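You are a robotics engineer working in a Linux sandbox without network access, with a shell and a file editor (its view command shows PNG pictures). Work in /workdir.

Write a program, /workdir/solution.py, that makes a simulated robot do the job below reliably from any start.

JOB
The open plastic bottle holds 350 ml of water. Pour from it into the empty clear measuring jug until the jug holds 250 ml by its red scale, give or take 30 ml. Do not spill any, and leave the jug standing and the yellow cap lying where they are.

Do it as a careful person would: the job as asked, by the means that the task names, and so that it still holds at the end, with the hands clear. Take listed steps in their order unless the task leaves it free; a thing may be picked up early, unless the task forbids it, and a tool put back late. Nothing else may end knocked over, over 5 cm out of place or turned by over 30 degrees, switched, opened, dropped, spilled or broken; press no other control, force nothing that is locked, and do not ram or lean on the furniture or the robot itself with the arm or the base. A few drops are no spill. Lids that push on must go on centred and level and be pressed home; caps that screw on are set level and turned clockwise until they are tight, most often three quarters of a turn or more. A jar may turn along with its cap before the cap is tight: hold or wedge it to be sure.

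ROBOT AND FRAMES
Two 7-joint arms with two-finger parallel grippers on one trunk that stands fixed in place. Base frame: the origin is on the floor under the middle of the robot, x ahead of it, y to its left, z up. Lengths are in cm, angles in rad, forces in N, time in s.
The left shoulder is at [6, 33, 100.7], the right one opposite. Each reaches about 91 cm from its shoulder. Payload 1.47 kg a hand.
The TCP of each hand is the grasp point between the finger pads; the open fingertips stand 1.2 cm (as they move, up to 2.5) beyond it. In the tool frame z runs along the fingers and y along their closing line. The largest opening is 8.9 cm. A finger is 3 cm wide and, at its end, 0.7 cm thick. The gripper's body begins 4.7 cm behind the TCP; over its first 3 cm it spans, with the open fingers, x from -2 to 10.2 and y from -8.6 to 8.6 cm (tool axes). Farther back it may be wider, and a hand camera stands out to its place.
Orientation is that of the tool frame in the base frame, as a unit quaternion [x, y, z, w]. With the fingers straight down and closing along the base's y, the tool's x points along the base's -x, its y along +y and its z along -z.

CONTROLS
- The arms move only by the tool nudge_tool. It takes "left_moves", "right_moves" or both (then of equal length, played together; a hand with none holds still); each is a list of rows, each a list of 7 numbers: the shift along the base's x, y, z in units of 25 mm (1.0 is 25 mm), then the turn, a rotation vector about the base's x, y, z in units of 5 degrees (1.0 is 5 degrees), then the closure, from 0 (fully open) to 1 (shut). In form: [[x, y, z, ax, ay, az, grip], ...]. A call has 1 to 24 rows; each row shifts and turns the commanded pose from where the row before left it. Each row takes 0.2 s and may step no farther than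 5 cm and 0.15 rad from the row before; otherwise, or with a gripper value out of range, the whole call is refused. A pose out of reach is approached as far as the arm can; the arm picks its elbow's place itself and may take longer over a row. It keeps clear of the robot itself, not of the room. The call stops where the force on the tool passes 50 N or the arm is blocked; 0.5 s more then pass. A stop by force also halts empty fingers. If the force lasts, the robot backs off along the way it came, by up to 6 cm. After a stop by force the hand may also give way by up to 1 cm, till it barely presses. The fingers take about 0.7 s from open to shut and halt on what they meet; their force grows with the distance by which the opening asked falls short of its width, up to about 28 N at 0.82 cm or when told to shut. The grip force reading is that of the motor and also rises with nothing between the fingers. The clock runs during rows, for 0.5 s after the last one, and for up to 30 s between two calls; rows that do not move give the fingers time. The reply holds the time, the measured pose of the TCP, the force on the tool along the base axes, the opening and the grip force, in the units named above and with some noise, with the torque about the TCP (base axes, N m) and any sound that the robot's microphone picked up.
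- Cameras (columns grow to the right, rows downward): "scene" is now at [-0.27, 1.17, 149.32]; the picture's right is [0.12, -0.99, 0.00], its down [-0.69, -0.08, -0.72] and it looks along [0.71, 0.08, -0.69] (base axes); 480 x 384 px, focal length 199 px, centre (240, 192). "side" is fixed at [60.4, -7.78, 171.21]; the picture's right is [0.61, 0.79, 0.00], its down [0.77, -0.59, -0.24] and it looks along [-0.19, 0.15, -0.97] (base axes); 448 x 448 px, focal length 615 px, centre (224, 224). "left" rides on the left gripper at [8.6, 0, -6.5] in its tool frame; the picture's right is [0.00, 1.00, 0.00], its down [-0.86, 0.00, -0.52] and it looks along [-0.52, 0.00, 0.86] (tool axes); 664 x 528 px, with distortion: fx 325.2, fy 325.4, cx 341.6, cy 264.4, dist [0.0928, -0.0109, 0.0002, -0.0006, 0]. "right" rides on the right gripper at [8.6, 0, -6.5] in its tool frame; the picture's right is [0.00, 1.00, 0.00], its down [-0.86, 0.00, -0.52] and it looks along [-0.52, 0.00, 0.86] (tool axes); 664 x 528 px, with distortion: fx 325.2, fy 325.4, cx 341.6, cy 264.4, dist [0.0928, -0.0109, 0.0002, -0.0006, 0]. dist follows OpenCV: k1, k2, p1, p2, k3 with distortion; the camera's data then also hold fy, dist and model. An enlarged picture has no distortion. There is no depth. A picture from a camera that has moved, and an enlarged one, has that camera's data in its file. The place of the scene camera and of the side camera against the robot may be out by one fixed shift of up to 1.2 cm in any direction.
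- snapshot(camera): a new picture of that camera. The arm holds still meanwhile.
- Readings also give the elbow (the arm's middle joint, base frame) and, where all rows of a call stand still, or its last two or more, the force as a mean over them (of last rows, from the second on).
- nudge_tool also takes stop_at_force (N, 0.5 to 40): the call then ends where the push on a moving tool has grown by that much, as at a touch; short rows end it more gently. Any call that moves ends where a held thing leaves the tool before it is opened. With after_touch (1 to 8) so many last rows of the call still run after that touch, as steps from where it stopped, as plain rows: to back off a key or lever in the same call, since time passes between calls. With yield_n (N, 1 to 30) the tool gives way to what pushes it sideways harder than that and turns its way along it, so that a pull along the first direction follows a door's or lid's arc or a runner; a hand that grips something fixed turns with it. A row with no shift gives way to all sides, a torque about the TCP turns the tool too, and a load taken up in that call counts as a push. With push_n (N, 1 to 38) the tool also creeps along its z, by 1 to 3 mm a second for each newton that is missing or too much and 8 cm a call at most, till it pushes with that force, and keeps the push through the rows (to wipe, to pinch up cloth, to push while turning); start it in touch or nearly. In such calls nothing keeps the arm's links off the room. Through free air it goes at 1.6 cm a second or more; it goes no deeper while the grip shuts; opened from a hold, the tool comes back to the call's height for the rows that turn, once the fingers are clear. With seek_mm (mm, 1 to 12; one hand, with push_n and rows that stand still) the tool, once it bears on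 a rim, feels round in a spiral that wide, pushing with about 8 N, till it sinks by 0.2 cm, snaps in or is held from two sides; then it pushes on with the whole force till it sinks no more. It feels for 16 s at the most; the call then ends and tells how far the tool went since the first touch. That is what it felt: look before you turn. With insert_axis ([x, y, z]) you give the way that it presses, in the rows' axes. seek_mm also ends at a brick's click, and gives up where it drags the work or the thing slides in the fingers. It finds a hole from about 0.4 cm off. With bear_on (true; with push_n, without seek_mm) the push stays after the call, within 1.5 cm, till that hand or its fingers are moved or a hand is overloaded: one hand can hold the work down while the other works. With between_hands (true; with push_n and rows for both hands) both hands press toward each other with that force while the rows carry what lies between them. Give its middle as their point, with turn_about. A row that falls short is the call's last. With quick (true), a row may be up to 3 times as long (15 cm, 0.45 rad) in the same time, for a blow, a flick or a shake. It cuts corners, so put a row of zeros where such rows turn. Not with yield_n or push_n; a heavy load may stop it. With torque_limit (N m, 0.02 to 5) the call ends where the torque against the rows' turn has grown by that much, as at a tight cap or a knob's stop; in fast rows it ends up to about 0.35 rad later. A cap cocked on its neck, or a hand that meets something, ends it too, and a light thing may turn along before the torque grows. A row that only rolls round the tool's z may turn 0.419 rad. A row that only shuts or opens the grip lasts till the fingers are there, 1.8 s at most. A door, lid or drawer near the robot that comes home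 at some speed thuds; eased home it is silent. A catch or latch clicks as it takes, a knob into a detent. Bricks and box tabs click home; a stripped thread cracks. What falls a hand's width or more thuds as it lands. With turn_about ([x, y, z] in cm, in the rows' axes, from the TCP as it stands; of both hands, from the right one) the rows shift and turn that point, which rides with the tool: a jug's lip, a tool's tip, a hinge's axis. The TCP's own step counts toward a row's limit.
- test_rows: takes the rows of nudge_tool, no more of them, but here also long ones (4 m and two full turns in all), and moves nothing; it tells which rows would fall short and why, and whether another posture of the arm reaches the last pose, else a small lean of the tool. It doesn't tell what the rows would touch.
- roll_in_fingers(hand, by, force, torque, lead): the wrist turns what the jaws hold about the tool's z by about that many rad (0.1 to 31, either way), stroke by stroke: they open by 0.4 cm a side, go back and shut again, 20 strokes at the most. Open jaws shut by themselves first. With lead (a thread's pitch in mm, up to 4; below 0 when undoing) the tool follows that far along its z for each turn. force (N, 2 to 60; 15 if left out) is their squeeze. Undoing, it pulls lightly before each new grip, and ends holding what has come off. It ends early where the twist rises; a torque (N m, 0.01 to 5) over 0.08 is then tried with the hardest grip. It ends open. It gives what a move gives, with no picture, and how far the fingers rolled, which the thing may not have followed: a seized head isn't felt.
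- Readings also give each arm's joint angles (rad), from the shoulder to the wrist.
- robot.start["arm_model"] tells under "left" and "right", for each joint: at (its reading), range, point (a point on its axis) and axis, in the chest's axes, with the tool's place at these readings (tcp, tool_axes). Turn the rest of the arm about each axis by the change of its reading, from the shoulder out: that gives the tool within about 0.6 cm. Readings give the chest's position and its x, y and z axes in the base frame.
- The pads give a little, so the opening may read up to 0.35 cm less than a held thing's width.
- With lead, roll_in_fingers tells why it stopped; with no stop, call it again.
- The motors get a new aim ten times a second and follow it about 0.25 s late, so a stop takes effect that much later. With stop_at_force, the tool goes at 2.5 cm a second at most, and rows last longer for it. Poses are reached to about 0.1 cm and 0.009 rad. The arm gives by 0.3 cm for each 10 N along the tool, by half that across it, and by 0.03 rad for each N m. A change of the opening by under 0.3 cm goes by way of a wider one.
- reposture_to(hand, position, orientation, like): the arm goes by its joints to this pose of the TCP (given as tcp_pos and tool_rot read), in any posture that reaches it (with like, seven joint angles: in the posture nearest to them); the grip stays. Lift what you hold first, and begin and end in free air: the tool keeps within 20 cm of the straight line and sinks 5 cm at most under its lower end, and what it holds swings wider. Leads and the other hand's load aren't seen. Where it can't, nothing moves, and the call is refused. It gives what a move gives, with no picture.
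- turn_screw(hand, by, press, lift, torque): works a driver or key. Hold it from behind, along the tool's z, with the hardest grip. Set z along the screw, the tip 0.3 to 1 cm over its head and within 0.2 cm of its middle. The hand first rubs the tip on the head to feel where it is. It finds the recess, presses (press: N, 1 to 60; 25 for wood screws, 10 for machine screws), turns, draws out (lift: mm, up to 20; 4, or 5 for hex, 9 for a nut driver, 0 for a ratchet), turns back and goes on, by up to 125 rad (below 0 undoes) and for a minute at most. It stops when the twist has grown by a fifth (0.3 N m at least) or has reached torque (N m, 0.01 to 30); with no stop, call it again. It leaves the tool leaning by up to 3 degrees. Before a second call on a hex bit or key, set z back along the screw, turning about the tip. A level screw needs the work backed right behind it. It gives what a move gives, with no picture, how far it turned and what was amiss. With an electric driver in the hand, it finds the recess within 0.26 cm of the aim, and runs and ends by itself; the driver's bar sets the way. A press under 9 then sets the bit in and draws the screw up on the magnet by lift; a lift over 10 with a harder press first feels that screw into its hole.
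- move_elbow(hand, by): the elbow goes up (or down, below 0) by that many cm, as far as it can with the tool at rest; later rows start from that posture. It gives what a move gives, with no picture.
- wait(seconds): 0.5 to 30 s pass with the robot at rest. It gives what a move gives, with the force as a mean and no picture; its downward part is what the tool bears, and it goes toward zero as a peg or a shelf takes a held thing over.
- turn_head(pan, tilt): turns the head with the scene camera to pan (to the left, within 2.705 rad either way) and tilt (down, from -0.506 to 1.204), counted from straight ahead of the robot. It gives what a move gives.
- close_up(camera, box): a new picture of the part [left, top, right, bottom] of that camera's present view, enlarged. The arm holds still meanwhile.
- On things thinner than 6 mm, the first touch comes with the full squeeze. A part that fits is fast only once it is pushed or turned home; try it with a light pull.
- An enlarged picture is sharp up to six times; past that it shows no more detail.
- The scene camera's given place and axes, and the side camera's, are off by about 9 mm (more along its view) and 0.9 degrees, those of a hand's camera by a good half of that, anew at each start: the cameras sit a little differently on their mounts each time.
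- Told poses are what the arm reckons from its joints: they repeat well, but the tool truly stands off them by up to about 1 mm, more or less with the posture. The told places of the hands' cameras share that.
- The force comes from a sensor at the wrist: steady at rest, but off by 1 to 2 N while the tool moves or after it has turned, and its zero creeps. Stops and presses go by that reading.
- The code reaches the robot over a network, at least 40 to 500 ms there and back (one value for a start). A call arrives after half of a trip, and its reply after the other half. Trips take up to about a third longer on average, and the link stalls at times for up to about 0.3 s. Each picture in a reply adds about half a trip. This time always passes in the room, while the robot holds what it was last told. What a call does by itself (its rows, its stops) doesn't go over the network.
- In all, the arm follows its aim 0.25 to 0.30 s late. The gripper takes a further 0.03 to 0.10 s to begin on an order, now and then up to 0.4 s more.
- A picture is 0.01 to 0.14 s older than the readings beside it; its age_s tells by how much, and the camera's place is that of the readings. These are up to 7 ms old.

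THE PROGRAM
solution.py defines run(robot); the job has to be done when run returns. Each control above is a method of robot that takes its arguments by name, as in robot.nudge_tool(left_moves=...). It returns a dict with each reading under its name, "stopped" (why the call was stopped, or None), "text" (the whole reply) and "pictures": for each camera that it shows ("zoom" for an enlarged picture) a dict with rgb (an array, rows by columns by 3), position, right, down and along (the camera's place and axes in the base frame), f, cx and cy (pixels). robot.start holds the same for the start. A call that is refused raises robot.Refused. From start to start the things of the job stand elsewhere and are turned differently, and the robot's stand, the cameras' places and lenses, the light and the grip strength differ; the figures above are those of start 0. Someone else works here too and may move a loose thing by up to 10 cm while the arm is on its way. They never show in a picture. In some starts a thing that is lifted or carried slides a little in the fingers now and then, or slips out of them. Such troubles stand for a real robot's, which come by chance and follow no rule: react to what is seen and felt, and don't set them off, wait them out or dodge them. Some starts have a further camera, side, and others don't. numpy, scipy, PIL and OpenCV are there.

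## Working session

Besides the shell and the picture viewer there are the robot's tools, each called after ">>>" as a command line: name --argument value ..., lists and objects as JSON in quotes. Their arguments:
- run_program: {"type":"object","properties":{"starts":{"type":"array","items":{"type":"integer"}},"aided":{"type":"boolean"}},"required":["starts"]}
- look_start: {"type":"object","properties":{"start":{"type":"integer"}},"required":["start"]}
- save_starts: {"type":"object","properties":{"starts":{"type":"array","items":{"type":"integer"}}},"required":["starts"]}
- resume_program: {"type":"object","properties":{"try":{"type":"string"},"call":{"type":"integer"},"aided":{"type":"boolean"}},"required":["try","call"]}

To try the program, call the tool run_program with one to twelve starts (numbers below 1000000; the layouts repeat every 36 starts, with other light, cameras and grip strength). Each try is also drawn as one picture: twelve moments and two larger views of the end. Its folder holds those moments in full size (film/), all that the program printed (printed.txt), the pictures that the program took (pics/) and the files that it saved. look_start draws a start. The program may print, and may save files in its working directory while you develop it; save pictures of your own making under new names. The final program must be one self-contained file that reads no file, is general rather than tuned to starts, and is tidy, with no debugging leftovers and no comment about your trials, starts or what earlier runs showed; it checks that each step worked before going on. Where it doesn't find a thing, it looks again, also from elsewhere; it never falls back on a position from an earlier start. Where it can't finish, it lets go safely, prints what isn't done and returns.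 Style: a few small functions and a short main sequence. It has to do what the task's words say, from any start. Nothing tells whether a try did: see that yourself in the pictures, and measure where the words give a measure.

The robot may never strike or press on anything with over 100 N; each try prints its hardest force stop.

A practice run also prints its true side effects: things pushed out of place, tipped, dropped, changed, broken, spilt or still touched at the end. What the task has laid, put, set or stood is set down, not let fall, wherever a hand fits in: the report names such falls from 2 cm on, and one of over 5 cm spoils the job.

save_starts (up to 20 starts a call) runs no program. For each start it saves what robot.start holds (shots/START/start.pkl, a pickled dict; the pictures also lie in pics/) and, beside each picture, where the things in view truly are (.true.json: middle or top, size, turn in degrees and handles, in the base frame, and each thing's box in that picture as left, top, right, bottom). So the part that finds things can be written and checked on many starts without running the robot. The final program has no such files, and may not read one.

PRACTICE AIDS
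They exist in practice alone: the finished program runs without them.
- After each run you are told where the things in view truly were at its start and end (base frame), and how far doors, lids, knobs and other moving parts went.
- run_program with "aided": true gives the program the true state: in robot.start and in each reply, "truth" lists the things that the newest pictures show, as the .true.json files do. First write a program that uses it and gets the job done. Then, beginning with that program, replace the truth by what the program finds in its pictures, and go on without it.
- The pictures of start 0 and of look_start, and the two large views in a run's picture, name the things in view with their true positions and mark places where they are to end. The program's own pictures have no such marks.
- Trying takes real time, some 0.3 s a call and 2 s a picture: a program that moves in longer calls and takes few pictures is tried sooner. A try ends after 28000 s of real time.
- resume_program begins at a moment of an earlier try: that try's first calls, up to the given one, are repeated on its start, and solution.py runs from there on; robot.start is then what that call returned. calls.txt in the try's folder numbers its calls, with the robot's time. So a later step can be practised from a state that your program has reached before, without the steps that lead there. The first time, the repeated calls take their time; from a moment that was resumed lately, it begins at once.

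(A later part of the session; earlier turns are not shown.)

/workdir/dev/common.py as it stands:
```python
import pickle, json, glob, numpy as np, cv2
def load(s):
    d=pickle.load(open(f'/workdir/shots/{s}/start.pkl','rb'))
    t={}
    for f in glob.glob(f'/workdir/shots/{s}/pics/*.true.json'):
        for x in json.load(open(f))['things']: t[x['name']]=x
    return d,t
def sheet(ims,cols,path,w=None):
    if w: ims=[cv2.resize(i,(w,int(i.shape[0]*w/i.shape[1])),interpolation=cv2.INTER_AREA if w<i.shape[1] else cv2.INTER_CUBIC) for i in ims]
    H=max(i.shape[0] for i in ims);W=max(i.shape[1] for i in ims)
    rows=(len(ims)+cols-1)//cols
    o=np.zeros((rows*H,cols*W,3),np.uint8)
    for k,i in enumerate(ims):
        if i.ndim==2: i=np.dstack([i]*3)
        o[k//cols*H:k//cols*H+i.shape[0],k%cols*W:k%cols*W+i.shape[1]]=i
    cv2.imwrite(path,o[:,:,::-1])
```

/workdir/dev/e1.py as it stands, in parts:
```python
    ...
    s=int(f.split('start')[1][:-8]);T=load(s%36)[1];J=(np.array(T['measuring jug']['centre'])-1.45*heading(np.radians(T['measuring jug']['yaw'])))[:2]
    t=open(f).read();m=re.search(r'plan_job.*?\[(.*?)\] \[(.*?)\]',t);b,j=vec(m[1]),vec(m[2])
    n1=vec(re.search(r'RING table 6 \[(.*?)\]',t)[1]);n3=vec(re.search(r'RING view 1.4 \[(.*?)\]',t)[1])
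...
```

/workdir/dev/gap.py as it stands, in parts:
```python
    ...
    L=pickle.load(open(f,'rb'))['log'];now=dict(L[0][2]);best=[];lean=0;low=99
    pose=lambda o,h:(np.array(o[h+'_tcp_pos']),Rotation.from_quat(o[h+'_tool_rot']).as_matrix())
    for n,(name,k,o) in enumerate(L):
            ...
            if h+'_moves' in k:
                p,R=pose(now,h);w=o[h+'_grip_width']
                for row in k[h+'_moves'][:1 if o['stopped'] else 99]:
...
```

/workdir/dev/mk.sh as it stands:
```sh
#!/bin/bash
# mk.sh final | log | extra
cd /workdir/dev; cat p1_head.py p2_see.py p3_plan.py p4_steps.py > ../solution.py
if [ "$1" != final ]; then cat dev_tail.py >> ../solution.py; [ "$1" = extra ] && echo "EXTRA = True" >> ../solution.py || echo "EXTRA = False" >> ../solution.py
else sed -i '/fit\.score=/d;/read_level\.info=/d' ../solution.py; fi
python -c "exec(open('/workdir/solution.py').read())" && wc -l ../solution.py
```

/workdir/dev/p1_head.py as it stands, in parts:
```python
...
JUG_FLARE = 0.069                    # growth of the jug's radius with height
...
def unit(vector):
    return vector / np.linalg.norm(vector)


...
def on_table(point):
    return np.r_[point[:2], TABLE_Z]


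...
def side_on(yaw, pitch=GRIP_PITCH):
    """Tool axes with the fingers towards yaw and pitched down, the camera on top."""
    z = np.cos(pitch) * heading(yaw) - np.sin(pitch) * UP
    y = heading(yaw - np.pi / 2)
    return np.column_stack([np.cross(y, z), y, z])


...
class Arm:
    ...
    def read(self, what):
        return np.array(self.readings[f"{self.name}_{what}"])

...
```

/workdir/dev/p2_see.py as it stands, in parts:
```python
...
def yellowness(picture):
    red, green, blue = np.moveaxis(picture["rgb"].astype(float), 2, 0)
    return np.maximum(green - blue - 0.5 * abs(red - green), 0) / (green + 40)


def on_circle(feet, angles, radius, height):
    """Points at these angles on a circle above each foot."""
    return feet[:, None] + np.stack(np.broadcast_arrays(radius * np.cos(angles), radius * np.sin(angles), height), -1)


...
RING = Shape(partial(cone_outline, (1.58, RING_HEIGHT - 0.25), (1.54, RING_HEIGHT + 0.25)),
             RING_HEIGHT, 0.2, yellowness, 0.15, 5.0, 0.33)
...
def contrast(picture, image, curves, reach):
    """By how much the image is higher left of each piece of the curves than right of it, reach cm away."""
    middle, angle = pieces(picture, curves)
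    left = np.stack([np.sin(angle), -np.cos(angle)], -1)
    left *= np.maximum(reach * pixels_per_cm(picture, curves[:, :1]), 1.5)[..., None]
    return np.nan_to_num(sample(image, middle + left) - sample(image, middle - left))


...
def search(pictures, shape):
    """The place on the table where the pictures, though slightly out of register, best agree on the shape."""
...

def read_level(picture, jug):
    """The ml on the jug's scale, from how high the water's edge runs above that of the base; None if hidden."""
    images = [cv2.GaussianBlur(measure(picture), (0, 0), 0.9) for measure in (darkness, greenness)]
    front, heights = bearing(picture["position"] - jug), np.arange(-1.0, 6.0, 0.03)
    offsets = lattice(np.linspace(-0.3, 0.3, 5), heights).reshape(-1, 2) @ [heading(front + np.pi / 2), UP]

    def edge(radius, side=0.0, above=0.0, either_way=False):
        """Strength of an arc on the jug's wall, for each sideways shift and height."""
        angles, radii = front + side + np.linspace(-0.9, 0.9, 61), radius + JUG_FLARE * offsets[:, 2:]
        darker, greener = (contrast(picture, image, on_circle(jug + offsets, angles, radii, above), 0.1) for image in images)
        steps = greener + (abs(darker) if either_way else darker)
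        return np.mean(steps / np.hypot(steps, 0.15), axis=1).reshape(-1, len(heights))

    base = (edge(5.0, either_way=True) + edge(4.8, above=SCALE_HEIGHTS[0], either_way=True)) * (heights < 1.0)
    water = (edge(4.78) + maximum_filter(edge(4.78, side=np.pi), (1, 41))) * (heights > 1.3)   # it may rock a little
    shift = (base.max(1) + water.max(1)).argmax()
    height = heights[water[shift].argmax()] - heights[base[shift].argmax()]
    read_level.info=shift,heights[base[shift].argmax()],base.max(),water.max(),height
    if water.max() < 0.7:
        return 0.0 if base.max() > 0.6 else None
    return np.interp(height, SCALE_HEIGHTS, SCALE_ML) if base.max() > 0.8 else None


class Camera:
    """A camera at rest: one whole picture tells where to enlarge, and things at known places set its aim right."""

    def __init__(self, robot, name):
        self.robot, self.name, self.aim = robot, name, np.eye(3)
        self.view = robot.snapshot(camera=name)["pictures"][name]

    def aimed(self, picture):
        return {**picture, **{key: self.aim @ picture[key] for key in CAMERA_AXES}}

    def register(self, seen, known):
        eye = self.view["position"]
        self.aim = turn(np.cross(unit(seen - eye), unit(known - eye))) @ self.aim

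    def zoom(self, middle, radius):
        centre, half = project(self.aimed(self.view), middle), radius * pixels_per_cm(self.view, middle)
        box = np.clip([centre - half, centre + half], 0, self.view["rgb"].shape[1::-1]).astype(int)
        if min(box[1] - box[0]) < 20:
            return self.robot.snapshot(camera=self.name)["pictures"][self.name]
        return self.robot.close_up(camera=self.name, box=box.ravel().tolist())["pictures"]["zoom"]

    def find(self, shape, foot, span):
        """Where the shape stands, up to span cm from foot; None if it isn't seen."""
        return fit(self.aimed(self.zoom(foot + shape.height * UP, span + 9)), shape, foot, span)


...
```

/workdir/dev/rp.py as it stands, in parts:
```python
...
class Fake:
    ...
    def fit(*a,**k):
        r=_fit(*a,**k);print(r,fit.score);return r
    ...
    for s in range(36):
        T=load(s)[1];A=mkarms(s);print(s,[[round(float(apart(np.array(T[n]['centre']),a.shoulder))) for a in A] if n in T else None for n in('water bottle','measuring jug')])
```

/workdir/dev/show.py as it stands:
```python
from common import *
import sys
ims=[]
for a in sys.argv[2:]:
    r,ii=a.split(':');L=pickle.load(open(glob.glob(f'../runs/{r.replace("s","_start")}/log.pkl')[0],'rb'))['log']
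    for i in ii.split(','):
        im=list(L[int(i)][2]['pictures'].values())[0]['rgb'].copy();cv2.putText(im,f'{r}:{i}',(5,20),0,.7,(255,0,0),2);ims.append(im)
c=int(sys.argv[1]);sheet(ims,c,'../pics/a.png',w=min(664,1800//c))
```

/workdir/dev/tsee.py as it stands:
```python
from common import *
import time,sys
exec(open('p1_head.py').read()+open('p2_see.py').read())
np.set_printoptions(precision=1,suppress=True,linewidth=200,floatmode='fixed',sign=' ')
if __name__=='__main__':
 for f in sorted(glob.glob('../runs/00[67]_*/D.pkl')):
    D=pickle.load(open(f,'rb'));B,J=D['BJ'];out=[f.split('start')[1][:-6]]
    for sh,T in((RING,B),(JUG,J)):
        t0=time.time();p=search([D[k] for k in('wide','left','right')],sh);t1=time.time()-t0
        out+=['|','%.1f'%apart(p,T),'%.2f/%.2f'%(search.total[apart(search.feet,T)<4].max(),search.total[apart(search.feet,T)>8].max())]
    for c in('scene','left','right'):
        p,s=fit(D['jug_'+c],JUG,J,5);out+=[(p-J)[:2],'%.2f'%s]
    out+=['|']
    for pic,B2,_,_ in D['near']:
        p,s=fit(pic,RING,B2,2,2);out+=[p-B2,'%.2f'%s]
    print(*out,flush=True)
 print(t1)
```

```bash
cd /workdir/dev; python gap.py 020; awk '$1<75' ../runs/020_start384/log.txt | cut -c1-150; grep watch ../runs/020_start385/log.txt | cut -c1-220; grep watch ../runs/020_start384/log.txt | cut -c1-220
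```

```text
020_start379 19 (3.0, 152, 'left', 'hand', 5.88, 72) 
020_start382 22 (2.6, 96, 'left', 'hand', 5.92, 62) 
020_start383 23 (2.7, 73, 'right', 'hand', 5.89, 62) 
020_start384 24 (2.7, 116, 'left', 'hand', 5.89, 62) 
020_start385 25 (3.8, 70, 'left', 'hand', 5.92, 62) 
020_start386 26 (3.2, 72, 'left', 'hand', 5.92, 62) 
020_start387 27 (3.0, 77, 'left', 'hand', 6.05, 62) 
020_start388 28 (3.6, 73, 'left', 'hand', 5.89, 62) 
020_start390 30 (3.8, 75, 'left', 'hand', 5.96, 62) 
020_start392 32 (3.7, 97, 'left', 'hand', 5.96, 62) 
020_start393 33 (2.6, 111, 'right', 'hand', 5.97, 65) 
020_start415 19 (2.8, 134, 'left', 'hand', 6.08, 72) 
  0   0.0 fit FING space 1.2 [0.59 0.63 0.12] 0.82 
  1   2.1 fit FING space 1.2 [ 0.54 -0.06  0.02] 0.74 
 10   7.7 fit RING table 5 [35.38 -4.91 75.  ] 0.74 
 11   7.7 fit RING table 5 [38.2   0.13 75.  ] 0.13 MISS
 12   7.7 fit RING table 5 [37.59 -4.65 75.  ] 0.73 
 13   7.7 fit JUG table 5 [83.05  7.25 75.  ] 0.60 
 14   7.7 fit JUG table 5 [82.53  6.66 75.  ] 0.55 
 15   7.7 fit JUG table 5 [80.3   7.15 75.  ] 0.47 
 15   7.7 plan_job left cost 0.59 yaw -1.38 [37.04 -4.71] [81.7   6.97]
 17  20.6 fit JUG table 12 [81.73  7.   75.  ] 0.60 
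 19  20.6 fit RING table 6 [38.47 -4.91 75.  ] 0.75 
 21  24.1 fit JUG table 12 [83.22  6.83 75.  ] 0.56 
 22  24.1 fit RING space 1.4 [38.56 -6.8  74.04] 0.49 
 32  35.6 fit RING table 5 [35.38 -4.91 75.  ] 0.74 
 33  35.6 fit RING table 5 [38.11  0.2  75.  ] 0.13 MISS
 34  35.6 fit RING table 5 [37.59 -4.68 75.  ] 0.74 
 35  35.6 fit JUG table 5 [82.96  7.16 75.  ] 0.58 
 36  35.6 fit JUG table 5 [82.53  6.66 75.  ] 0.56 
 37  35.6 fit JUG table 5 [80.15  7.18 75.  ] 0.45 
 37  35.6 plan_job left cost 0.59 yaw -1.38 [37.04 -4.74] [81.62  6.97]
 39  47.8 fit JUG table 12 [81.83  7.06 75.  ] 0.60 
 41  47.8 fit RING table 6 [38.5  -4.91 75.  ] 0.75 
 43  51.3 fit JUG table 12 [83.14  6.86 75.  ] 0.57 
 44  51.3 fit RING space 1.4 [38.58 -6.74 74.08] 0.50 
 54  62.9 fit RING table 5 [35.38 -4.91 75.  ] 0.74 
 55  62.9 fit RING table 5 [38.17  0.11 75.  ] 0.13 MISS
 56  62.9 fit RING table 5 [37.59 -4.68 75.  ] 0.74 
 57  62.9 fit JUG table 5 [83.06  7.19 75.  ] 0.60 
 58  62.9 fit JUG table 5 [82.57  6.63 75.  ] 0.57 
 59  62.9 fit JUG table 5 [80.35  7.15 75.  ] 0.47 
 59  62.9 plan_job left cost 0.59 yaw -1.38 [37.04 -4.74] [81.74  6.95]
 61  75.0 fit JUG table 12 [81.74  7.01 75.  ] 0.58 
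 63  75.0 fit RING table 6 [38.47 -4.94 75.  ] 0.75 
 65  78.4 fit JUG table 12 [83.11  6.78 75.  ] 0.57 
 66  78.4 fit RING space 1.4 [38.48 -5.22 74.8 ] 0.55 
 68  80.8 fit RING view 1.4 [38.41 -5.09 74.85] 0.69 
 72  85.7 see_hold [ 0.4  0.  10.4] 5.97 [ 0.5 -0.6 -3.7] [38.36 -4.65 88.98] [ 0.48  0.65 -0.06  2.47 -0.96 -1.37  0.04]
 73  85.7 fit JUG table 12 [83.17  6.87 75.  ] 0.56 
 73  76.7 watch tilt 61.8 g 135 R [ 0.18  0.26 -0.03] 0.74 J [76.15 -3.31 75.  ] 0.65 ml 0 [ 2.   -0.4   1.28  0.61  3.57]
 77  81.7 watch tilt 70.7 g 91 R [-0.03 -0.01 -0.02] 0.71 J [76.24 -3.34 75.  ] 0.67 ml 0 [ 2.   -0.46  1.29  0.58  3.6 ]
 81  86.7 watch tilt 77.8 g 79 R [ 0.01 -0.01  0.03] 0.67 J [76.11 -3.37 75.  ] 0.65 ml 0 [ 2.   -0.31  1.28  0.58  3.54]
 85  91.4 watch tilt 79.8 g 81 R [0. 0. 0.] 0.66 J [76.11 -3.28 75.  ] 0.65 ml 0 [ 2.   -0.31  1.28  0.49  3.57]
 89  95.9 watch tilt 82.4 g 47 R [0. 0. 0.] 0.63 J [76.11 -3.37 75.  ] 0.65 ml 0 [ 1.   -0.31  1.37  0.57  3.57]
 93 100.2 watch tilt 83.8 g 7 R [-0.01  0.   -0.03] 0.63 J [76.08 -3.43 75.  ] 0.67 ml 0 [ 1.   -0.28  1.43  0.59  1.77]
 97 105.0 watch tilt 86.2 g -52 R [0. 0. 0.] 0.62 J [76.11 -3.43 75.  ] 0.65 ml 113 [ 1.   -0.34  1.43  1.61  1.8 ]
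101 109.3 watch tilt 87.9 g -86 R [-0.01  0.   -0.03] 0.63 J [76.08 -3.4  75.  ] 0.65 ml 138 [ 2.   -0.31  1.42  1.65  2.13]
105 113.6 watch tilt 89.2 g -137 R [0. 0. 0.] 0.65 J [76.11 -3.37 75.  ] 0.63 ml 173 [ 2.   -0.31  1.41  1.68  2.58]
109 117.9 watch tilt 90.4 g -156 R [0. 0. 0.] 0.64 J [76.11 -3.4  75.  ] 0.66 ml 192 [ 1.   -0.31  1.4   1.22  2.82]
113 122.2 watch tilt 91.1 g -171 R [0. 0. 0.] 0.65 J [76.14 -3.46 75.  ] 0.63 ml 248 [ 1.   -0.37  1.41  1.11  3.54]
116 127.8 watch tilt 62.1 g -95 R [ 0.04 -0.    0.05] 0.73 J [76.08 -3.37 75.  ] 0.68 ml 245 [ 2.   -0.34  1.41  1.34  3.51]
119 120.0 watch tilt 62.3 g 345 R [-0.55 -0.04 -0.71] 0.75 J [83.98  6.1  75.  ] 0.56 ml 0 [ 3.   -0.1   1.21  0.56  3.75]
123 124.2 watch tilt 70.3 g 353 R [ 0.02  0.06 -0.05] 0.72 J [83.89  5.92 75.  ] 0.58 ml 0 [ 2.   -0.07  1.21  0.54  3.72]
127 128.6 watch tilt 78.1 g 337 R [ 0.09  0.11 -0.03] 0.70 J [83.68  5.92 75.  ] 0.59 ml 0 [ 2.   -0.07  1.23  0.59  3.69]
131 132.6 watch tilt 80.2 g 337 R [-0.02 -0.02  0.  ] 0.69 J [83.59  5.89 75.  ] 0.59 ml 0 [2.   0.05 1.24 0.53 3.72]
135 136.5 watch tilt 81.7 g 334 R [ 0.01  0.03 -0.03] 0.68 J [83.77  5.86 75.  ] 0.57 ml 0 [ 2.   -0.19  1.21  0.57  3.75]
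139 140.5 watch tilt 84.3 g 292 R [ 0.03  0.05 -0.04] 0.65 J [83.68  5.77 75.  ] 0.59 ml 0 [ 2.   -0.19  1.31  0.62  1.5 ]
143 144.7 watch tilt 85.8 g 264 R [ 0.01 -0.    0.03] 0.64 J [83.62  5.83 75.  ] 0.59 ml 86 [ 1.   -0.13  1.31  1.27  1.44]
147 148.9 watch tilt 88.1 g 213 R [ 0.    0.02 -0.06] 0.63 J [83.53  5.77 75.  ] 0.59 ml 145 [ 2.   -0.07  1.32  1.55  2.22]
151 153.2 watch tilt 89.4 g 150 R [0. 0. 0.] 0.64 J [83.53  5.83 75.  ] 0.58 ml 180 [ 2.   -0.1   1.27  1.6   2.67]
155 157.2 watch tilt 90.3 g 136 R [ 0.04  0.04 -0.01] 0.64 J [83.5  5.8 75. ] 0.59 ml 201 [ 2.   -0.16  1.32  1.26  2.94]
159 161.4 watch tilt 90.8 g 137 R [-0.01 -0.02  0.03] 0.64 J [83.5   5.86 75.  ] 0.54 ml 227 [ 2.   -0.1   1.32  1.29  3.27]
163 165.5 watch tilt 91.4 g 96 R [-0.03 -0.02 -0.02] 0.64 J [83.59  5.74 75.  ] 0.56 ml 248 [ 1.   -0.16  1.33  1.22  3.54]
166 170.8 watch tilt 62.3 g 102 R [-0.15 -0.28  0.1 ] 0.75 J [83.99  5.99 75.  ] 0.59 ml 245 [ 2.   -0.1   1.33  1.71  3.51]
```

```bash
cd /workdir/dev; python show.py 3 020s385:73,109,116 020s384:22,119,166; cat lv.py j9.py
```

```text
# collect level pictures: (name, camera, aimed picture, foot)
from tsee import *
out=[]
for f in sorted(sum([glob.glob(f'../runs/{r}_*/log.pkl') for r in sys.argv[1:]],[])):
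    P=pickle.load(open(f,'rb'));L=P['log'];lv=P['levels']
    hard='start29' in f or 'start65' in f
    if '012_start29' in f: continue
    for i,(n,meta,jug) in enumerate(lv):
        if hard or i>=len(lv)-7 or i%4==0:
            out.append((f.split('/')[2].replace('_start','s')+':%d'%n,L[n][1]['camera'],{**meta,'rgb':list(L[n][2]['pictures'].values())[0]['rgb']},jug,len(lv)-i))
pickle.dump(out,open('/tmp/lv.pkl','wb'));print(len(out))
from tsee import *
D=[d for d in pickle.load(open('/tmp/lv.pkl','rb')) if d[4]==4]
ims=[]
for n,cam,pic,f,_ in D:
    front=bearing(pic['position']-f);read_level(pic,f);sh,b=read_level.info[:2];f=f+b*UP+(sh-2)*.15*heading(front+np.pi/2)
    h=np.arange(4.6,-1,-.03);P=on_circle(f+h[:,None]*UP,front+np.linspace(-1.3,1.3,300),5+JUG_FLARE*h[:,None],0.)
    px=project(pic,P);im=np.dstack([sample(pic['rgb'][...,k].astype(float),px) for k in range(3)]);lo,hi=np.nanpercentile(im[:,100:200],[1,99])
    im=np.nan_to_num(np.clip((im-lo)/(hi-lo)*.8+.1,0,1)*255).astype(np.uint8).copy();cv2.putText(im,n+cam[0],(5,12),0,.45,(255,255,0),1);im[153,::10]=[255,255,0];ims.append(im)
sheet(ims,6,'../pics/a.png')
```

View /workdir/pics/a.png

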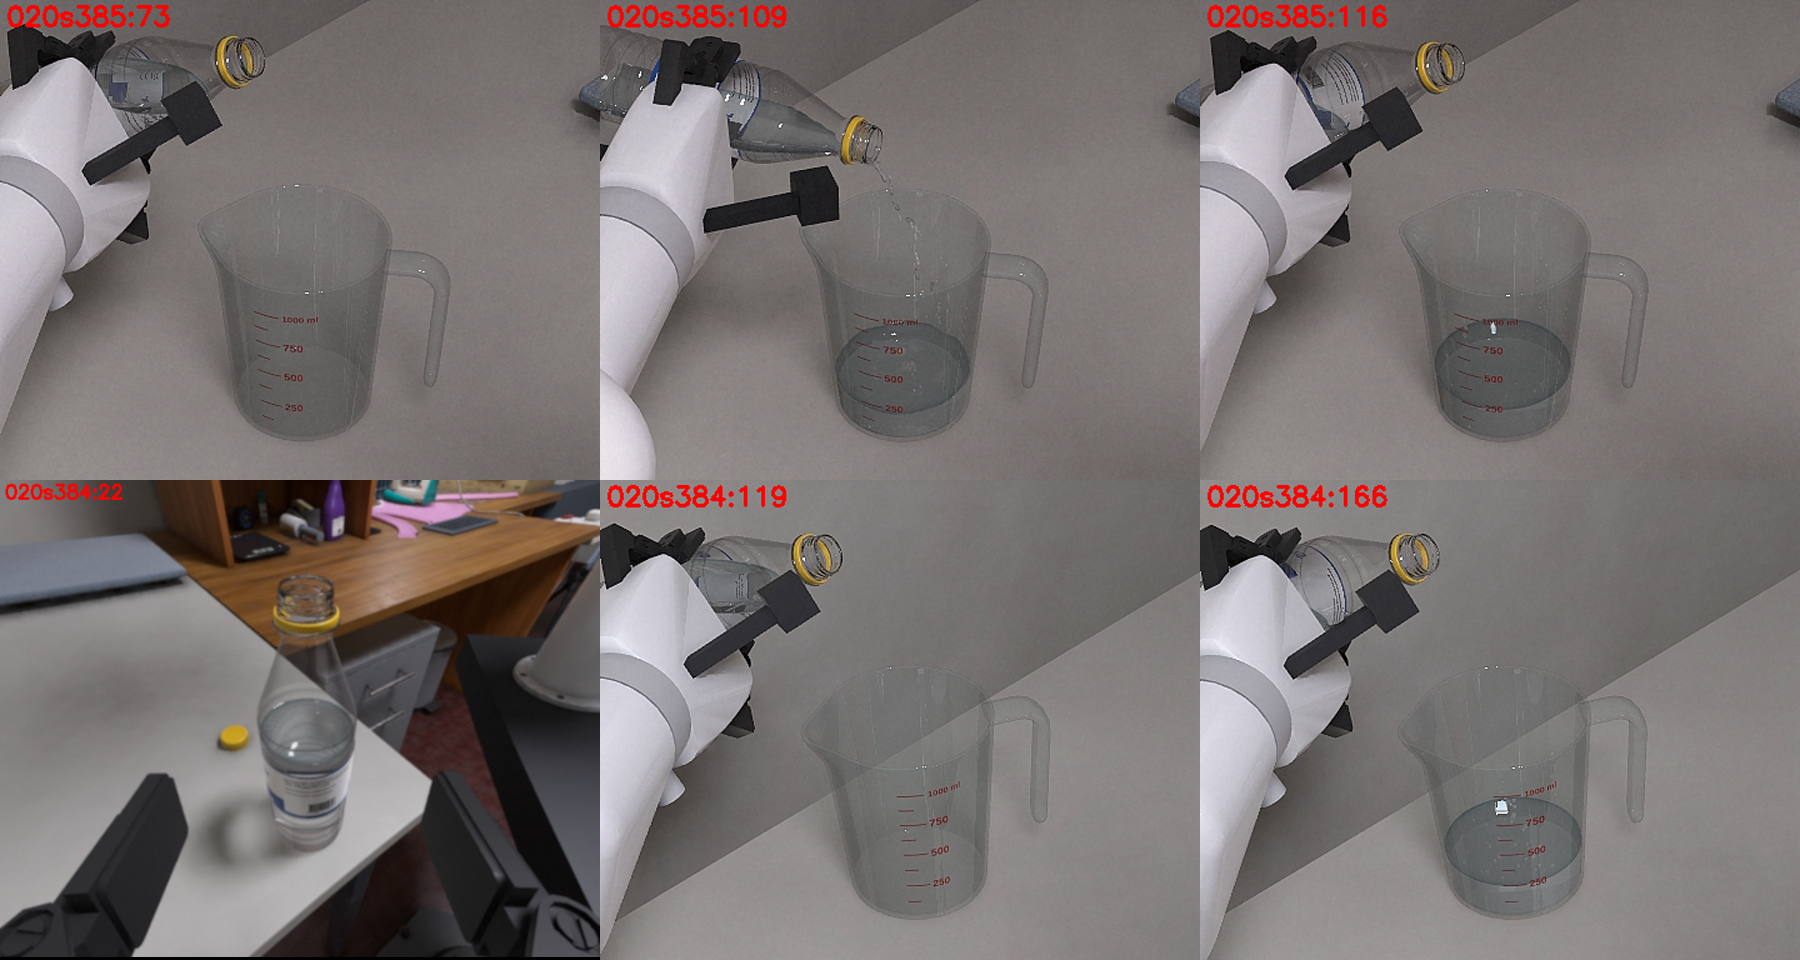

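```bash
cd /workdir/dev; cat > lv2.py <<'E'
# collect level pictures with tilt, and near ring pictures with truth
from rp import *
import re
out=[];rings=[]
vec=lambda s:np.array(s.split(),float)
for f in sorted(sum([glob.glob(f'../runs/{r}_*/log.pkl') for r in sys.argv[1:]],[])):
    P=pickle.load(open(f,'rb'));L=P['log'];lv=P['levels'];name=f.split('/')[2].replace('_start','s');t=open(f[:-3]+'txt').read()
    now={};S=[]
    for _,_,o in L: now={**now,**{k:v for k,v in o.items() if k!='pictures'}};S.append(now)
    top=0
    for i,(n,meta,jug) in enumerate(lv):
        h=[h for h in('left','right') if S[n][h+'_grip_width']<8]
        tilt=np.degrees(np.arccos((Rotation.from_quat(S[n][h[0]+'_tool_rot']).as_matrix()@side_on(0.).T)[2,2])) if h else 0
        top=max(top,tilt)
        if top<72 or top>87: out.append((name,n,L[n][1]['camera'],{**meta,'rgb':list(L[n][2]['pictures'].values())[0]['rgb']},jug,tilt,top))
    me=dict(zip(('right','left'),map(vec,re.findall(r'FING space 1.2 \[(.*?)\]',t))))
    B=on_table(np.array(load(int(name[4:])%36)[1]['water bottle']['centre']))
    R=[]
    for key in('table 6','space 1.4','view 1.4'):
        m=re.search(r'(\d+) +[\d.]+ fit RING '+key+r' \[(.*?)\]',t);n=int(m[1]);h=L[n][1]['camera'];p=dict(list(L[n][2]['pictures'].values())[0])
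        p['position']=p['position']-Rotation.from_quat(S[n][h+'_tool_rot']).as_matrix()@me[h];R.append((p,vec(m[2])))
    rings.append((name,B,R))
pickle.dump(out,open('/tmp/lv2.pkl','wb'));pickle.dump(rings,open('/tmp/rings.pkl','wb'));print(len(out),len(rings))
E
python lv2.py 013 015 016 018 020
cat > g1.py <<'E'
from tsee import *
np.set_printoptions(precision=2)
D=pickle.load(open('/tmp/rings.pkl','rb'))
for c in(.5,.75,1.):
    def y(picture):
        red, green, blue = np.moveaxis(picture["rgb"].astype(float), 2, 0)
        return np.maximum(green - blue - c * abs(red - green), 0) / (green + 40)
    sh=RING._replace(measure=y);o=[]
    for name,B,R in D:
        fit(R[0][0],sh,B+[1,1,0],3);a,s1=fit.foot,fit.score
        fit(R[1][0],sh,a,1.4,'space');b,s2=fit.foot,fit.score
        fit(R[2][0],sh,on_table(b),1.4,'view');d,s3=fit.foot,fit.score
        w=unit(on_table(B)-on_table(R[1][0]['position']))
        o.append([(a-B)@w,(b-B)@w,b[2]-75,(d-B)@w,s1,s2,s3])
        if abs(o[-1][1])>.7: print(name,np.array(o[-1]))
    o=np.array(o);print(c,'mean',o.mean(0),'sd',o.std(0),'\n  min',o.min(0),'max',o.max(0))
E
python g1.py
```

```text
783 56
020s384 [ 0.03  1.95 -0.98  1.42  0.75  0.49  0.51]
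0.5 mean [ 0.09  0.18 -0.01  0.16  0.66  0.66  0.68] sd [ 0.18  0.28  0.18  0.26  0.06  0.03  0.05] 
  min [-0.26 -0.30 -0.98 -0.32  0.47  0.49  0.51] max [ 0.51  1.95  0.27  1.42  0.77  0.70  0.77]
0.75 mean [ 0.09  0.16 -0.01  0.14  0.62  0.64  0.66] sd [ 0.17  0.15  0.13  0.20  0.07  0.02  0.04] 
  min [-0.26 -0.25 -0.32 -0.28  0.40  0.56  0.56] max [ 0.51  0.63  0.25  0.49  0.73  0.67  0.73]
1.0 mean [ 0.10  0.19 -0.02  0.17  0.57  0.60  0.62] sd [ 0.17  0.15  0.13  0.19  0.08  0.03  0.04] 
  min [-0.26 -0.16 -0.34 -0.27  0.31  0.42  0.44] max [ 0.51  0.64  0.25  0.52  0.69  0.65  0.68]
```

```bash
cd /workdir/dev; export OMP_NUM_THREADS=1; cat > g2.py <<'E'
from tsee import *
import re
np.set_printoptions(precision=2)
vec=lambda s:np.array(s.split(),float)
def Y(c):
    def y(picture):
        red, green, blue = np.moveaxis(picture["rgb"].astype(float), 2, 0)
        return np.maximum(green - blue - c * abs(red - green), 0) / (green + 40)
    return RING._replace(measure=y)
o=[]
for f in sorted(glob.glob('../runs/01[568]_*/log.pkl')+glob.glob('../runs/020_*/log.pkl')):
    L=pickle.load(open(f,'rb'))['log'];t=open(f[:-3]+'txt').read();row=[]
    for m in list(re.finditer(r'(\d+) +[\d.]+ fit RING table [56] \[(.*?)\]',t))[:4]:
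        p=list(L[int(m[1])][2]['pictures'].values())[0]
        for c in(.5,.7): fit(p,Y(c),vec(m[2]),2);row.append(fit.score)
    o.append(row)
    if min(row)<.5: print(f[8:-8],np.array(row))
print(np.median(o,0))
E
python g2.py > g2.out &
cat > g3.py <<'E'
from tsee import *
np.set_printoptions(precision=2)
D=pickle.load(open('/tmp/lv2.pkl','rb'))
src=open('p2_see.py').read();src=src[src.index('def read_level'):src.index('class Camera')]
def variant(*pairs):
    s=src
    for a,b in pairs: assert a in s; s=s.replace(a,b)
    G=dict(globals());exec(s,G);return G['read_level']
mask=lambda th,k:("    front, heights",f"    red = cv2.dilate(cv2.morphologyEx(images[1], cv2.MORPH_BLACKHAT, np.ones((11, 1))), np.ones(({k},{k}))) > {th}\n    images = [np.where(red, np.nan, image) for image in images]\n    front, heights")
V={'old':variant(),'w.4':variant(("steps = greener + (abs(darker) if either_way else darker)","steps = greener + abs(darker) if either_way else 0.45 * greener + 1.2 * darker")),
   'mask.3':variant(mask(.3,3))}
R={}
for k in sys.argv[1:] or V:
    f=V[k];r=[]
    for d in D:
        ml=f(d[3],d[4]);r.append([-1 if ml is None else ml,*f.info])
    R[k]=np.array(r)
pickle.dump(([d[:3]+d[5:] for d in D],R),open('/tmp/g3.pkl','wb'))
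E
time python g3.py; wait; cat g2.out
cat > g4.py <<'E'
from common import *
np.set_printoptions(precision=2,suppress=True,linewidth=200)
M,R=pickle.load(open('/tmp/g3.pkl','rb'));tilt=np.array([m[3] for m in M]);top=np.array([m[4] for m in M]);cam=np.array([m[2] for m in M]);nm=np.array([m[0] for m in M])
for k,r in R.items():
    dry=top<72;flow=tilt>87;calm=(top>87)&(tilt>50)&(tilt<70);fin=(tilt==0)
    e=r[:,0]-np.polyval(np.polyfit(tilt[flow&(r[:,0]>0)],r[flow&(r[:,0]>0),0],3),tilt)
    print(k,'dry',np.sort(r[dry,4])[-6:],'flow',np.sort(r[flow,4])[:6],np.median(r[flow,4]).round(2),'calm',np.sort(r[calm,4])[:3],'fin',np.sort(r[fin,4])[:6],'\n   resid',e[flow&(r[:,0]>0)].std().round(1),np.sort(e[flow])[[0,1,2,3,-4,-3,-2,-1]], 'fin spread',np.sort([r[i,0]-r[calm&(nm==nm[i]),0][-1] for i in np.where(fin)[0]])[[0,1,2,3,4,5,-4,-3,-2,-1]].round())
A=np.array([r[:,0] for r in R.values()]).T
for m,a in zip(M,A):
    if np.ptp(a)>9: print(m[:3],'%.1f %.1f'%m[3:],a.round())
E
python g4.py
```

```text
015_start147 [ 0.68  0.65  0.65  0.63  0.61  0.59  0.51  0.48]
015_start157 [ 0.67  0.64  0.01  0.02  0.70  0.67  0.62  0.59]
015_start166 [ 0.69  0.65  0.19  0.18  0.69  0.65  0.62  0.59]
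016_start182 [ 0.63  0.60  0.24  0.24  0.72  0.71  0.57  0.54]
016_start201 [ 0.73  0.70  0.00  0.00  0.73  0.70  0.64  0.61]
018_start381 [ 0.77  0.75  0.00  0.00  0.72  0.69  0.68  0.66]
018_start443 [ 0.71  0.69  0.68  0.66  0.63  0.61  0.50  0.46]
020_start382 [ 0.65  0.61  0.19  0.19  0.62  0.55  0.68  0.65]
020_start384 [ 0.74  0.71  0.13  0.13  0.73  0.71  0.72  0.69]
020_start387 [ 0.61  0.55  0.01  0.01  0.60  0.50  0.62  0.59]
020_start390 [ 0.64  0.62  0.00  0.00  0.57  0.56  0.74  0.72]
[ 0.71  0.68  0.67  0.65  0.71  0.68  0.67  0.64]
old dry [0.58 0.58 0.58 0.58 0.59 0.61] flow [0.35 0.38 0.41 0.42 0.53 0.68] 1.51 calm [0.91 1.23 1.26] fin [0.98 1.1  1.12 1.14 1.18 1.22] 
   resid 7.8 [-241.75 -231.76 -225.98 -225.98   21.24   22.47   22.75   23.57] fin spread [-249.  -51.  -16.  -12.  -10.   -9.   12.   12.   14.   15.]
w.4 dry [0.31 0.32 0.33 0.36 0.38 0.39] flow [0.24 0.3  0.33 0.36 0.49 0.7 ] 1.43 calm [0.86 1.2  1.38] fin [0.92 1.06 1.12 1.12 1.17 1.23] 
   resid 7.5 [-240.13 -230.12 -224.54 -224.54   17.69   19.32   19.43   23.32] fin spread [-246.  -49.  -12.  -10.   -9.   -9.   12.   14.   14.   15.]
mask.3 dry [0.26 0.27 0.28 0.28 0.29 0.31] flow [0.3  0.35 0.37 0.38 0.48 0.77] 1.46 calm [0.88 1.09 1.11] fin [0.97 1.04 1.05 1.1  1.11 1.12] 
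   resid 7.6 [-240.08 -230.03 -224.35 -224.35   17.08   17.67   18.13   23.87] fin spread [-249. -246.  -51.  -14.  -10.   -9.   12.   12.   12.   14.]
('013s29', 102, 'left') 91.2 91.2 [234. 227. 224.]
('013s35', 101, 'scene') 91.7 91.7 [236. 227. 234.]
('013s65', 102, 'scene') 91.2 91.2 [227. 213. 224.]
('013s65', 107, 'scene') 91.7 91.7 [241. 236. 229.]
('013s65', 108, 'left') 91.7 91.7 [238. 227. 227.]
('013s73', 126, 'right') 91.0 91.0 [217. 220. 210.]
('013s74', 103, 'scene') 91.5 91.5 [229. 222. 220.]
('015s155', 90, 'scene') 91.3 91.4 [241. 229. 234.]
('015s157', 133, 'right') 91.4 91.4 [208. 206. 217.]
('015s157', 138, 'right') 91.4 91.4 [234. 224. 224.]
('015s173', 103, 'scene') 91.5 91.5 [224. 217. 215.]
('015s175', 114, 'scene') 91.3 91.3 [234. 222. 222.]
('015s179', 124, 'scene') 91.6 91.6 [236. 220. 224.]
('016s182', 121, 'scene') 90.4 90.4 [224. 215. 215.]
('016s182', 133, 'scene') 91.2 91.2 [238. 229. 231.]
('016s188', 179, 'right') 0.0 92.7 [267. 257. 257.]
('016s209', 89, 'scene') 89.8 89.8 [173. 178. 168.]
('016s209', 93, 'scene') 90.7 90.7 [  0.   0. 192.]
('016s209', 94, 'left') 90.7 90.7 [187. 196. 194.]
('016s209', 98, 'scene') 91.2 91.2 [227. 215. 217.]
('016s245', 107, 'scene') 91.9 91.9 [234. 222. 224.]
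('018s407', 92, 'scene') 91.3 91.3 [243. 229. 234.]
('018s407', 95, 'scene') 61.9 91.3 [245. 238. 236.]
('018s443', 109, 'scene') 91.4 91.4 [234. 224. 229.]
('018s443', 113, 'scene') 91.4 91.4 [234. 224. 227.]
('020s384', 163, 'scene') 91.4 91.4 [248. 222. 234.]
('020s384', 166, 'scene') 62.3 91.4 [245. 236. 236.]
('020s385', 109, 'scene') 90.4 90.4 [192. 203. 199.]
('020s385', 113, 'scene') 91.1 91.1 [248. 234. 241.]
('020s390', 125, 'scene') 91.7 91.7 [238. 229. 229.]
('020s390', 190, 'left') 0.0 91.7 [245. 243. 236.]
('020s392', 140, 'scene') 91.1 91.1 [234. 224. 229.]
('020s392', 144, 'scene') 91.1 91.1 [236. 227. 231.]
('020s415', 193, 'right') 0.0 92.4 [252. 252.  -1.]
real	3m39.785s
user	3m45.635s
sys	0m4.139s
```

```bash
cd /workdir/dev; python - <<'E'
p='p2_see.py';s=open(p).read()
s=s.replace("green - blue - 0.5 * abs(red - green)","green - blue - 0.7 * abs(red - green)")
a=s.index("        angles, radii = front");b=s.index("        return np.mean(steps / np.hypot(steps, 0.15)")
s=s[:a]+'''        angles, radii = front + side + np.linspace(-0.9, 0.9, 61), radius + JUG_FLARE * offsets[:, 2:]
        arcs = on_circle(jug + offsets, angles, radii, above)
        darker, greener = (contrast(picture, image, arcs, 0.1) for image in images)
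        steps = greener + abs(darker) if either_way else 0.45 * greener + 1.2 * darker   # the red print cancels out
'''+s[b:]
open(p,'w').write(s)
E
sed -i 's/for c in(.5,.75,1.)/for c in(.7,)/' g1.py; python g1.py; ./mk.sh log; rm -f ../runs/00[6-9]_*/*.pkl ../runs/01[0-2]_*/*.pkl
```

```text
0.7 mean [ 0.09  0.16 -0.01  0.14  0.63  0.64  0.66] sd [ 0.17  0.16  0.13  0.20  0.07  0.02  0.04] 
  min [-0.26 -0.30 -0.32 -0.32  0.42  0.58  0.57] max [ 0.51  0.63  0.25  0.49  0.74  0.68  0.74]
908 ../solution.py
```

>>> run_program --starts '[394,395,396,397,398,400,401,402,403,404,425,427]'

```text
start 394: the program ran to its end; ended at 206 s after 191 calls; force stops 0; side effects: none; picture: runs/021_start394/film.png
truly, at the start (base frame, cm): water bottle middle [50.9, -1.1, 85.6], turned 69.0 degrees; measuring jug middle [90.2, 9.9, 82.2], turned 48.0 degrees
truly, at the end (base frame, cm): water bottle middle [50.9, -1.4, 85.6], turned 53.0 degrees; measuring jug middle [90.2, 9.9, 82.2], turned 48.0 degrees
 15   8.3 plan_job left cost 0.55 yaw -0.90 [50.49 -1.08] [88.53  8.63]
Trouble: the bottle has slid 4.1 cm in the fingers.
Done: the jug was last seen to hold 252 ml of the 250 ml asked for.
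levels 175 194 227 231 236 243 252 q4 1.20 FINAL 250 248 255

start 395: the program ran to its end; ended at 187 s after 195 calls; force stops 0; side effects: none; picture: runs/021_start395/film.png
truly, at the start (base frame, cm): water bottle middle [56.6, -12.0, 85.6], turned -51.0 degrees; measuring jug middle [85.2, 19.2, 82.2], turned -87.0 degrees
truly, at the end (base frame, cm): water bottle middle [56.6, -12.1, 85.6], turned -53.0 degrees; measuring jug middle [85.2, 19.2, 82.2], turned -87.0 degrees
 15   8.0 plan_job left cost 0.70 yaw -0.73 [ 56.62 -12.21] [85.12 20.5 ]
Done: the jug was last seen to hold 248 ml of the 250 ml asked for.
levels 143 182 199 220 229 243 248 q4 1.58 FINAL 252 245 241

start 396: the program ran to its end; ended at 136 s after 138 calls; force stops 0; side effects: none; picture: runs/021_start396/film.png
truly, at the start (base frame, cm): water bottle middle [55.4, -10.0, 85.6], turned -2.0 degrees; measuring jug middle [62.2, 7.6, 82.2], turned 38.0 degrees
truly, at the end (base frame, cm): water bottle middle [55.6, -9.8, 85.6], turned -5.0 degrees; measuring jug middle [62.2, 7.6, 82.2], turned 38.0 degrees
 15   7.7 plan_job right cost 0.20 yaw 0.69 [55.73 -9.61] [61.46  7.32]
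Done: the jug was last seen to hold 238 ml of the 250 ml asked for.
levels 168 215 231 231 238 243 238 q4 2.00 FINAL 243 243 243

start 397: the program ran to its end; ended at 172 s after 170 calls; force stops 0; side effects: none; picture: runs/021_start397/film.png
truly, at the start (base frame, cm): water bottle middle [43.7, 3.4, 85.6], turned -24.0 degrees; measuring jug middle [75.2, 25.6, 82.2], turned -28.0 degrees
truly, at the end (base frame, cm): water bottle middle [43.7, 3.7, 85.6], turned -23.0 degrees; measuring jug middle [75.2, 25.6, 82.2], turned -28.0 degrees
 15   8.4 plan_job right cost 1.23 yaw 0.27 [43.62  3.19] [73.47 25.72]
Done: the jug was last seen to hold 260 ml of the 250 ml asked for.
levels 215 231 236 236 238 250 260 q4 0.87 FINAL 260 265 265

start 398: the program ran to its end; ended at 219 s after 198 calls; force stops 0; side effects: none; picture: runs/021_start398/film.png
truly, at the start (base frame, cm): water bottle middle [39.0, -5.7, 85.6], turned -59.0 degrees; measuring jug middle [78.4, 13.9, 82.2], turned -118.0 degrees
truly, at the end (base frame, cm): water bottle middle [39.1, -5.7, 85.6], turned -66.0 degrees; measuring jug middle [78.4, 13.9, 82.2], turned -118.0 degrees
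 15   8.7 plan_job left cost 0.66 yaw -0.37 [38.8  -5.64] [78.95 15.35]
Done: the jug was last seen to hold 250 ml of the 250 ml asked for.
levels 168 206 217 238 238 245 250 q4 1.68 FINAL 245 250 250

start 400: the program ran to its end; ended at 159 s after 146 calls; force stops 0; side effects: none; picture: runs/021_start400/film.png
truly, at the start (base frame, cm): water bottle middle [54.6, -6.4, 85.6], turned 68.0 degrees; measuring jug middle [72.9, 9.8, 82.2], turned -18.0 degrees
truly, at the end (base frame, cm): water bottle middle [54.5, -6.4, 85.6], turned 60.0 degrees; measuring jug middle [72.9, 9.8, 82.2], turned -18.0 degrees
 15   7.8 plan_job right cost 0.16 yaw 0.26 [54.83 -5.71] [71.85 10.93]
Done: the jug was last seen to hold 245 ml of the 250 ml asked for.
levels 161 173 208 222 224 245 245 q4 1.52 FINAL 245 234 236

start 401: the program ran to its end; ended at 245 s after 219 calls; force stops 0; side effects: none; picture: runs/021_start401/film.png
truly, at the start (base frame, cm): water bottle middle [46.5, -16.3, 85.6], turned 25.0 degrees; measuring jug middle [77.9, 8.3, 82.2], turned 158.0 degrees
truly, at the end (base frame, cm): water bottle middle [46.7, -16.6, 85.6], turned 25.0 degrees; measuring jug middle [77.9, 8.3, 82.2], turned 158.0 degrees
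 15   8.7 plan_job left cost 0.30 yaw -0.88 [ 46.85 -16.52] [79.65  7.91]
Trouble: the bottle has slid 4.8 cm in the fingers.
Done: the jug was last seen to hold 248 ml of the 250 ml asked for.
levels 227 215 217 236 241 245 248 q4 1.57 FINAL 250 250 252

start 402: the program ran to its end; ended at 154 s after 148 calls; force stops 0; side effects: none; picture: runs/021_start402/film.png
truly, at the start (base frame, cm): water bottle middle [73.7, -19.5, 85.6], turned -113.0 degrees; measuring jug middle [87.0, -8.2, 82.2], turned -41.0 degrees; lid middle [54.5, -23.3, 75.6], turned -135.0 degrees
truly, at the end (base frame, cm): water bottle middle [73.6, -19.4, 85.6], turned -121.0 degrees; measuring jug middle [87.0, -8.2, 82.2], turned -41.0 degrees
 15   7.8 plan_job right cost 0.03 yaw 0.19 [ 73.84 -19.78] [86.03 -7.44]
Done: the jug was last seen to hold 248 ml of the 250 ml asked for.
levels 201 224 229 229 241 245 248 q4 1.16 FINAL 250 248 257

start 403: the program ran to its end; ended at 153 s after 162 calls; force stops 0; side effects: none; picture: runs/021_start403/film.png
truly, at the start (base frame, cm): water bottle middle [38.2, -11.0, 85.6], turned 22.0 degrees; measuring jug middle [62.3, 9.5, 82.2], turned 170.0 degrees; lid middle [49.3, -13.9, 75.6], turned -135.0 degrees
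truly, at the end (base frame, cm): water bottle middle [38.4, -10.8, 85.6], turned 23.0 degrees; measuring jug middle [62.3, 9.5, 82.2], turned 170.0 degrees
 15   7.8 plan_job right cost 1.11 yaw -0.14 [ 38.53 -10.42] [63.83 10.04]
Done: the jug was last seen to hold 241 ml of the 250 ml asked for.
levels 182 185 236 229 238 243 241 q4 1.87 FINAL 243 243 252

start 404: the program ran to its end; ended at 178 s after 150 calls; force stops 0; side effects: none; picture: runs/021_start404/film.png
truly, at the start (base frame, cm): water bottle middle [55.9, 0.9, 85.6], turned 77.0 degrees; measuring jug middle [73.4, 21.2, 82.2], turned 129.0 degrees
truly, at the end (base frame, cm): water bottle middle [55.9, 1.0, 85.6], turned 79.0 degrees; measuring jug middle [73.4, 21.2, 82.2], turned 129.0 degrees
 15   8.2 plan_job right cost 0.40 yaw 0.60 [56.33  1.08] [74.63 20.17]
Done: the jug was last seen to hold 245 ml of the 250 ml asked for.
levels 178 208 227 229 238 243 245 q4 1.11 FINAL 245 238 243

start 425: the program ran to its end; ended at 149 s after 158 calls; force stops 0; side effects: none; picture: runs/021_start425/film.png
truly, at the start (base frame, cm): water bottle middle [58.1, 0.6, 85.6], turned 85.0 degrees; measuring jug middle [75.3, 12.3, 82.2], turned -103.0 degrees
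truly, at the end (base frame, cm): water bottle middle [58.2, 0.6, 85.6], turned 84.0 degrees; measuring jug middle [75.3, 12.3, 82.2], turned -103.0 degrees
 15   7.0 plan_job right cost 0.00 yaw 0.58 [57.76  0.58] [75.24 13.63]
Done: the jug was last seen to hold 262 ml of the 250 ml asked for.
levels 220 224 227 238 238 250 262 q4 1.17 FINAL 267 269 269

start 427: the program ran to its end; ended at 204 s after 187 calls; force stops 0; side effects: none; picture: runs/021_start427/film.png
truly, at the start (base frame, cm): water bottle middle [71.0, -2.8, 85.6], turned -44.0 degrees; measuring jug middle [78.7, 19.9, 82.2], turned -43.0 degrees
truly, at the end (base frame, cm): water bottle middle [71.0, -3.0, 85.6], turned -44.0 degrees; measuring jug middle [78.7, 19.9, 82.2], turned -43.0 degrees
 15   8.4 plan_job left cost 1.11 yaw -0.50 [70.54 -2.28] [77.3  21.53]
Done: the jug was last seen to hold 250 ml of the 250 ml asked for.
levels 166 196 217 231 234 245 250 q4 1.86 FINAL 250 250 260
```

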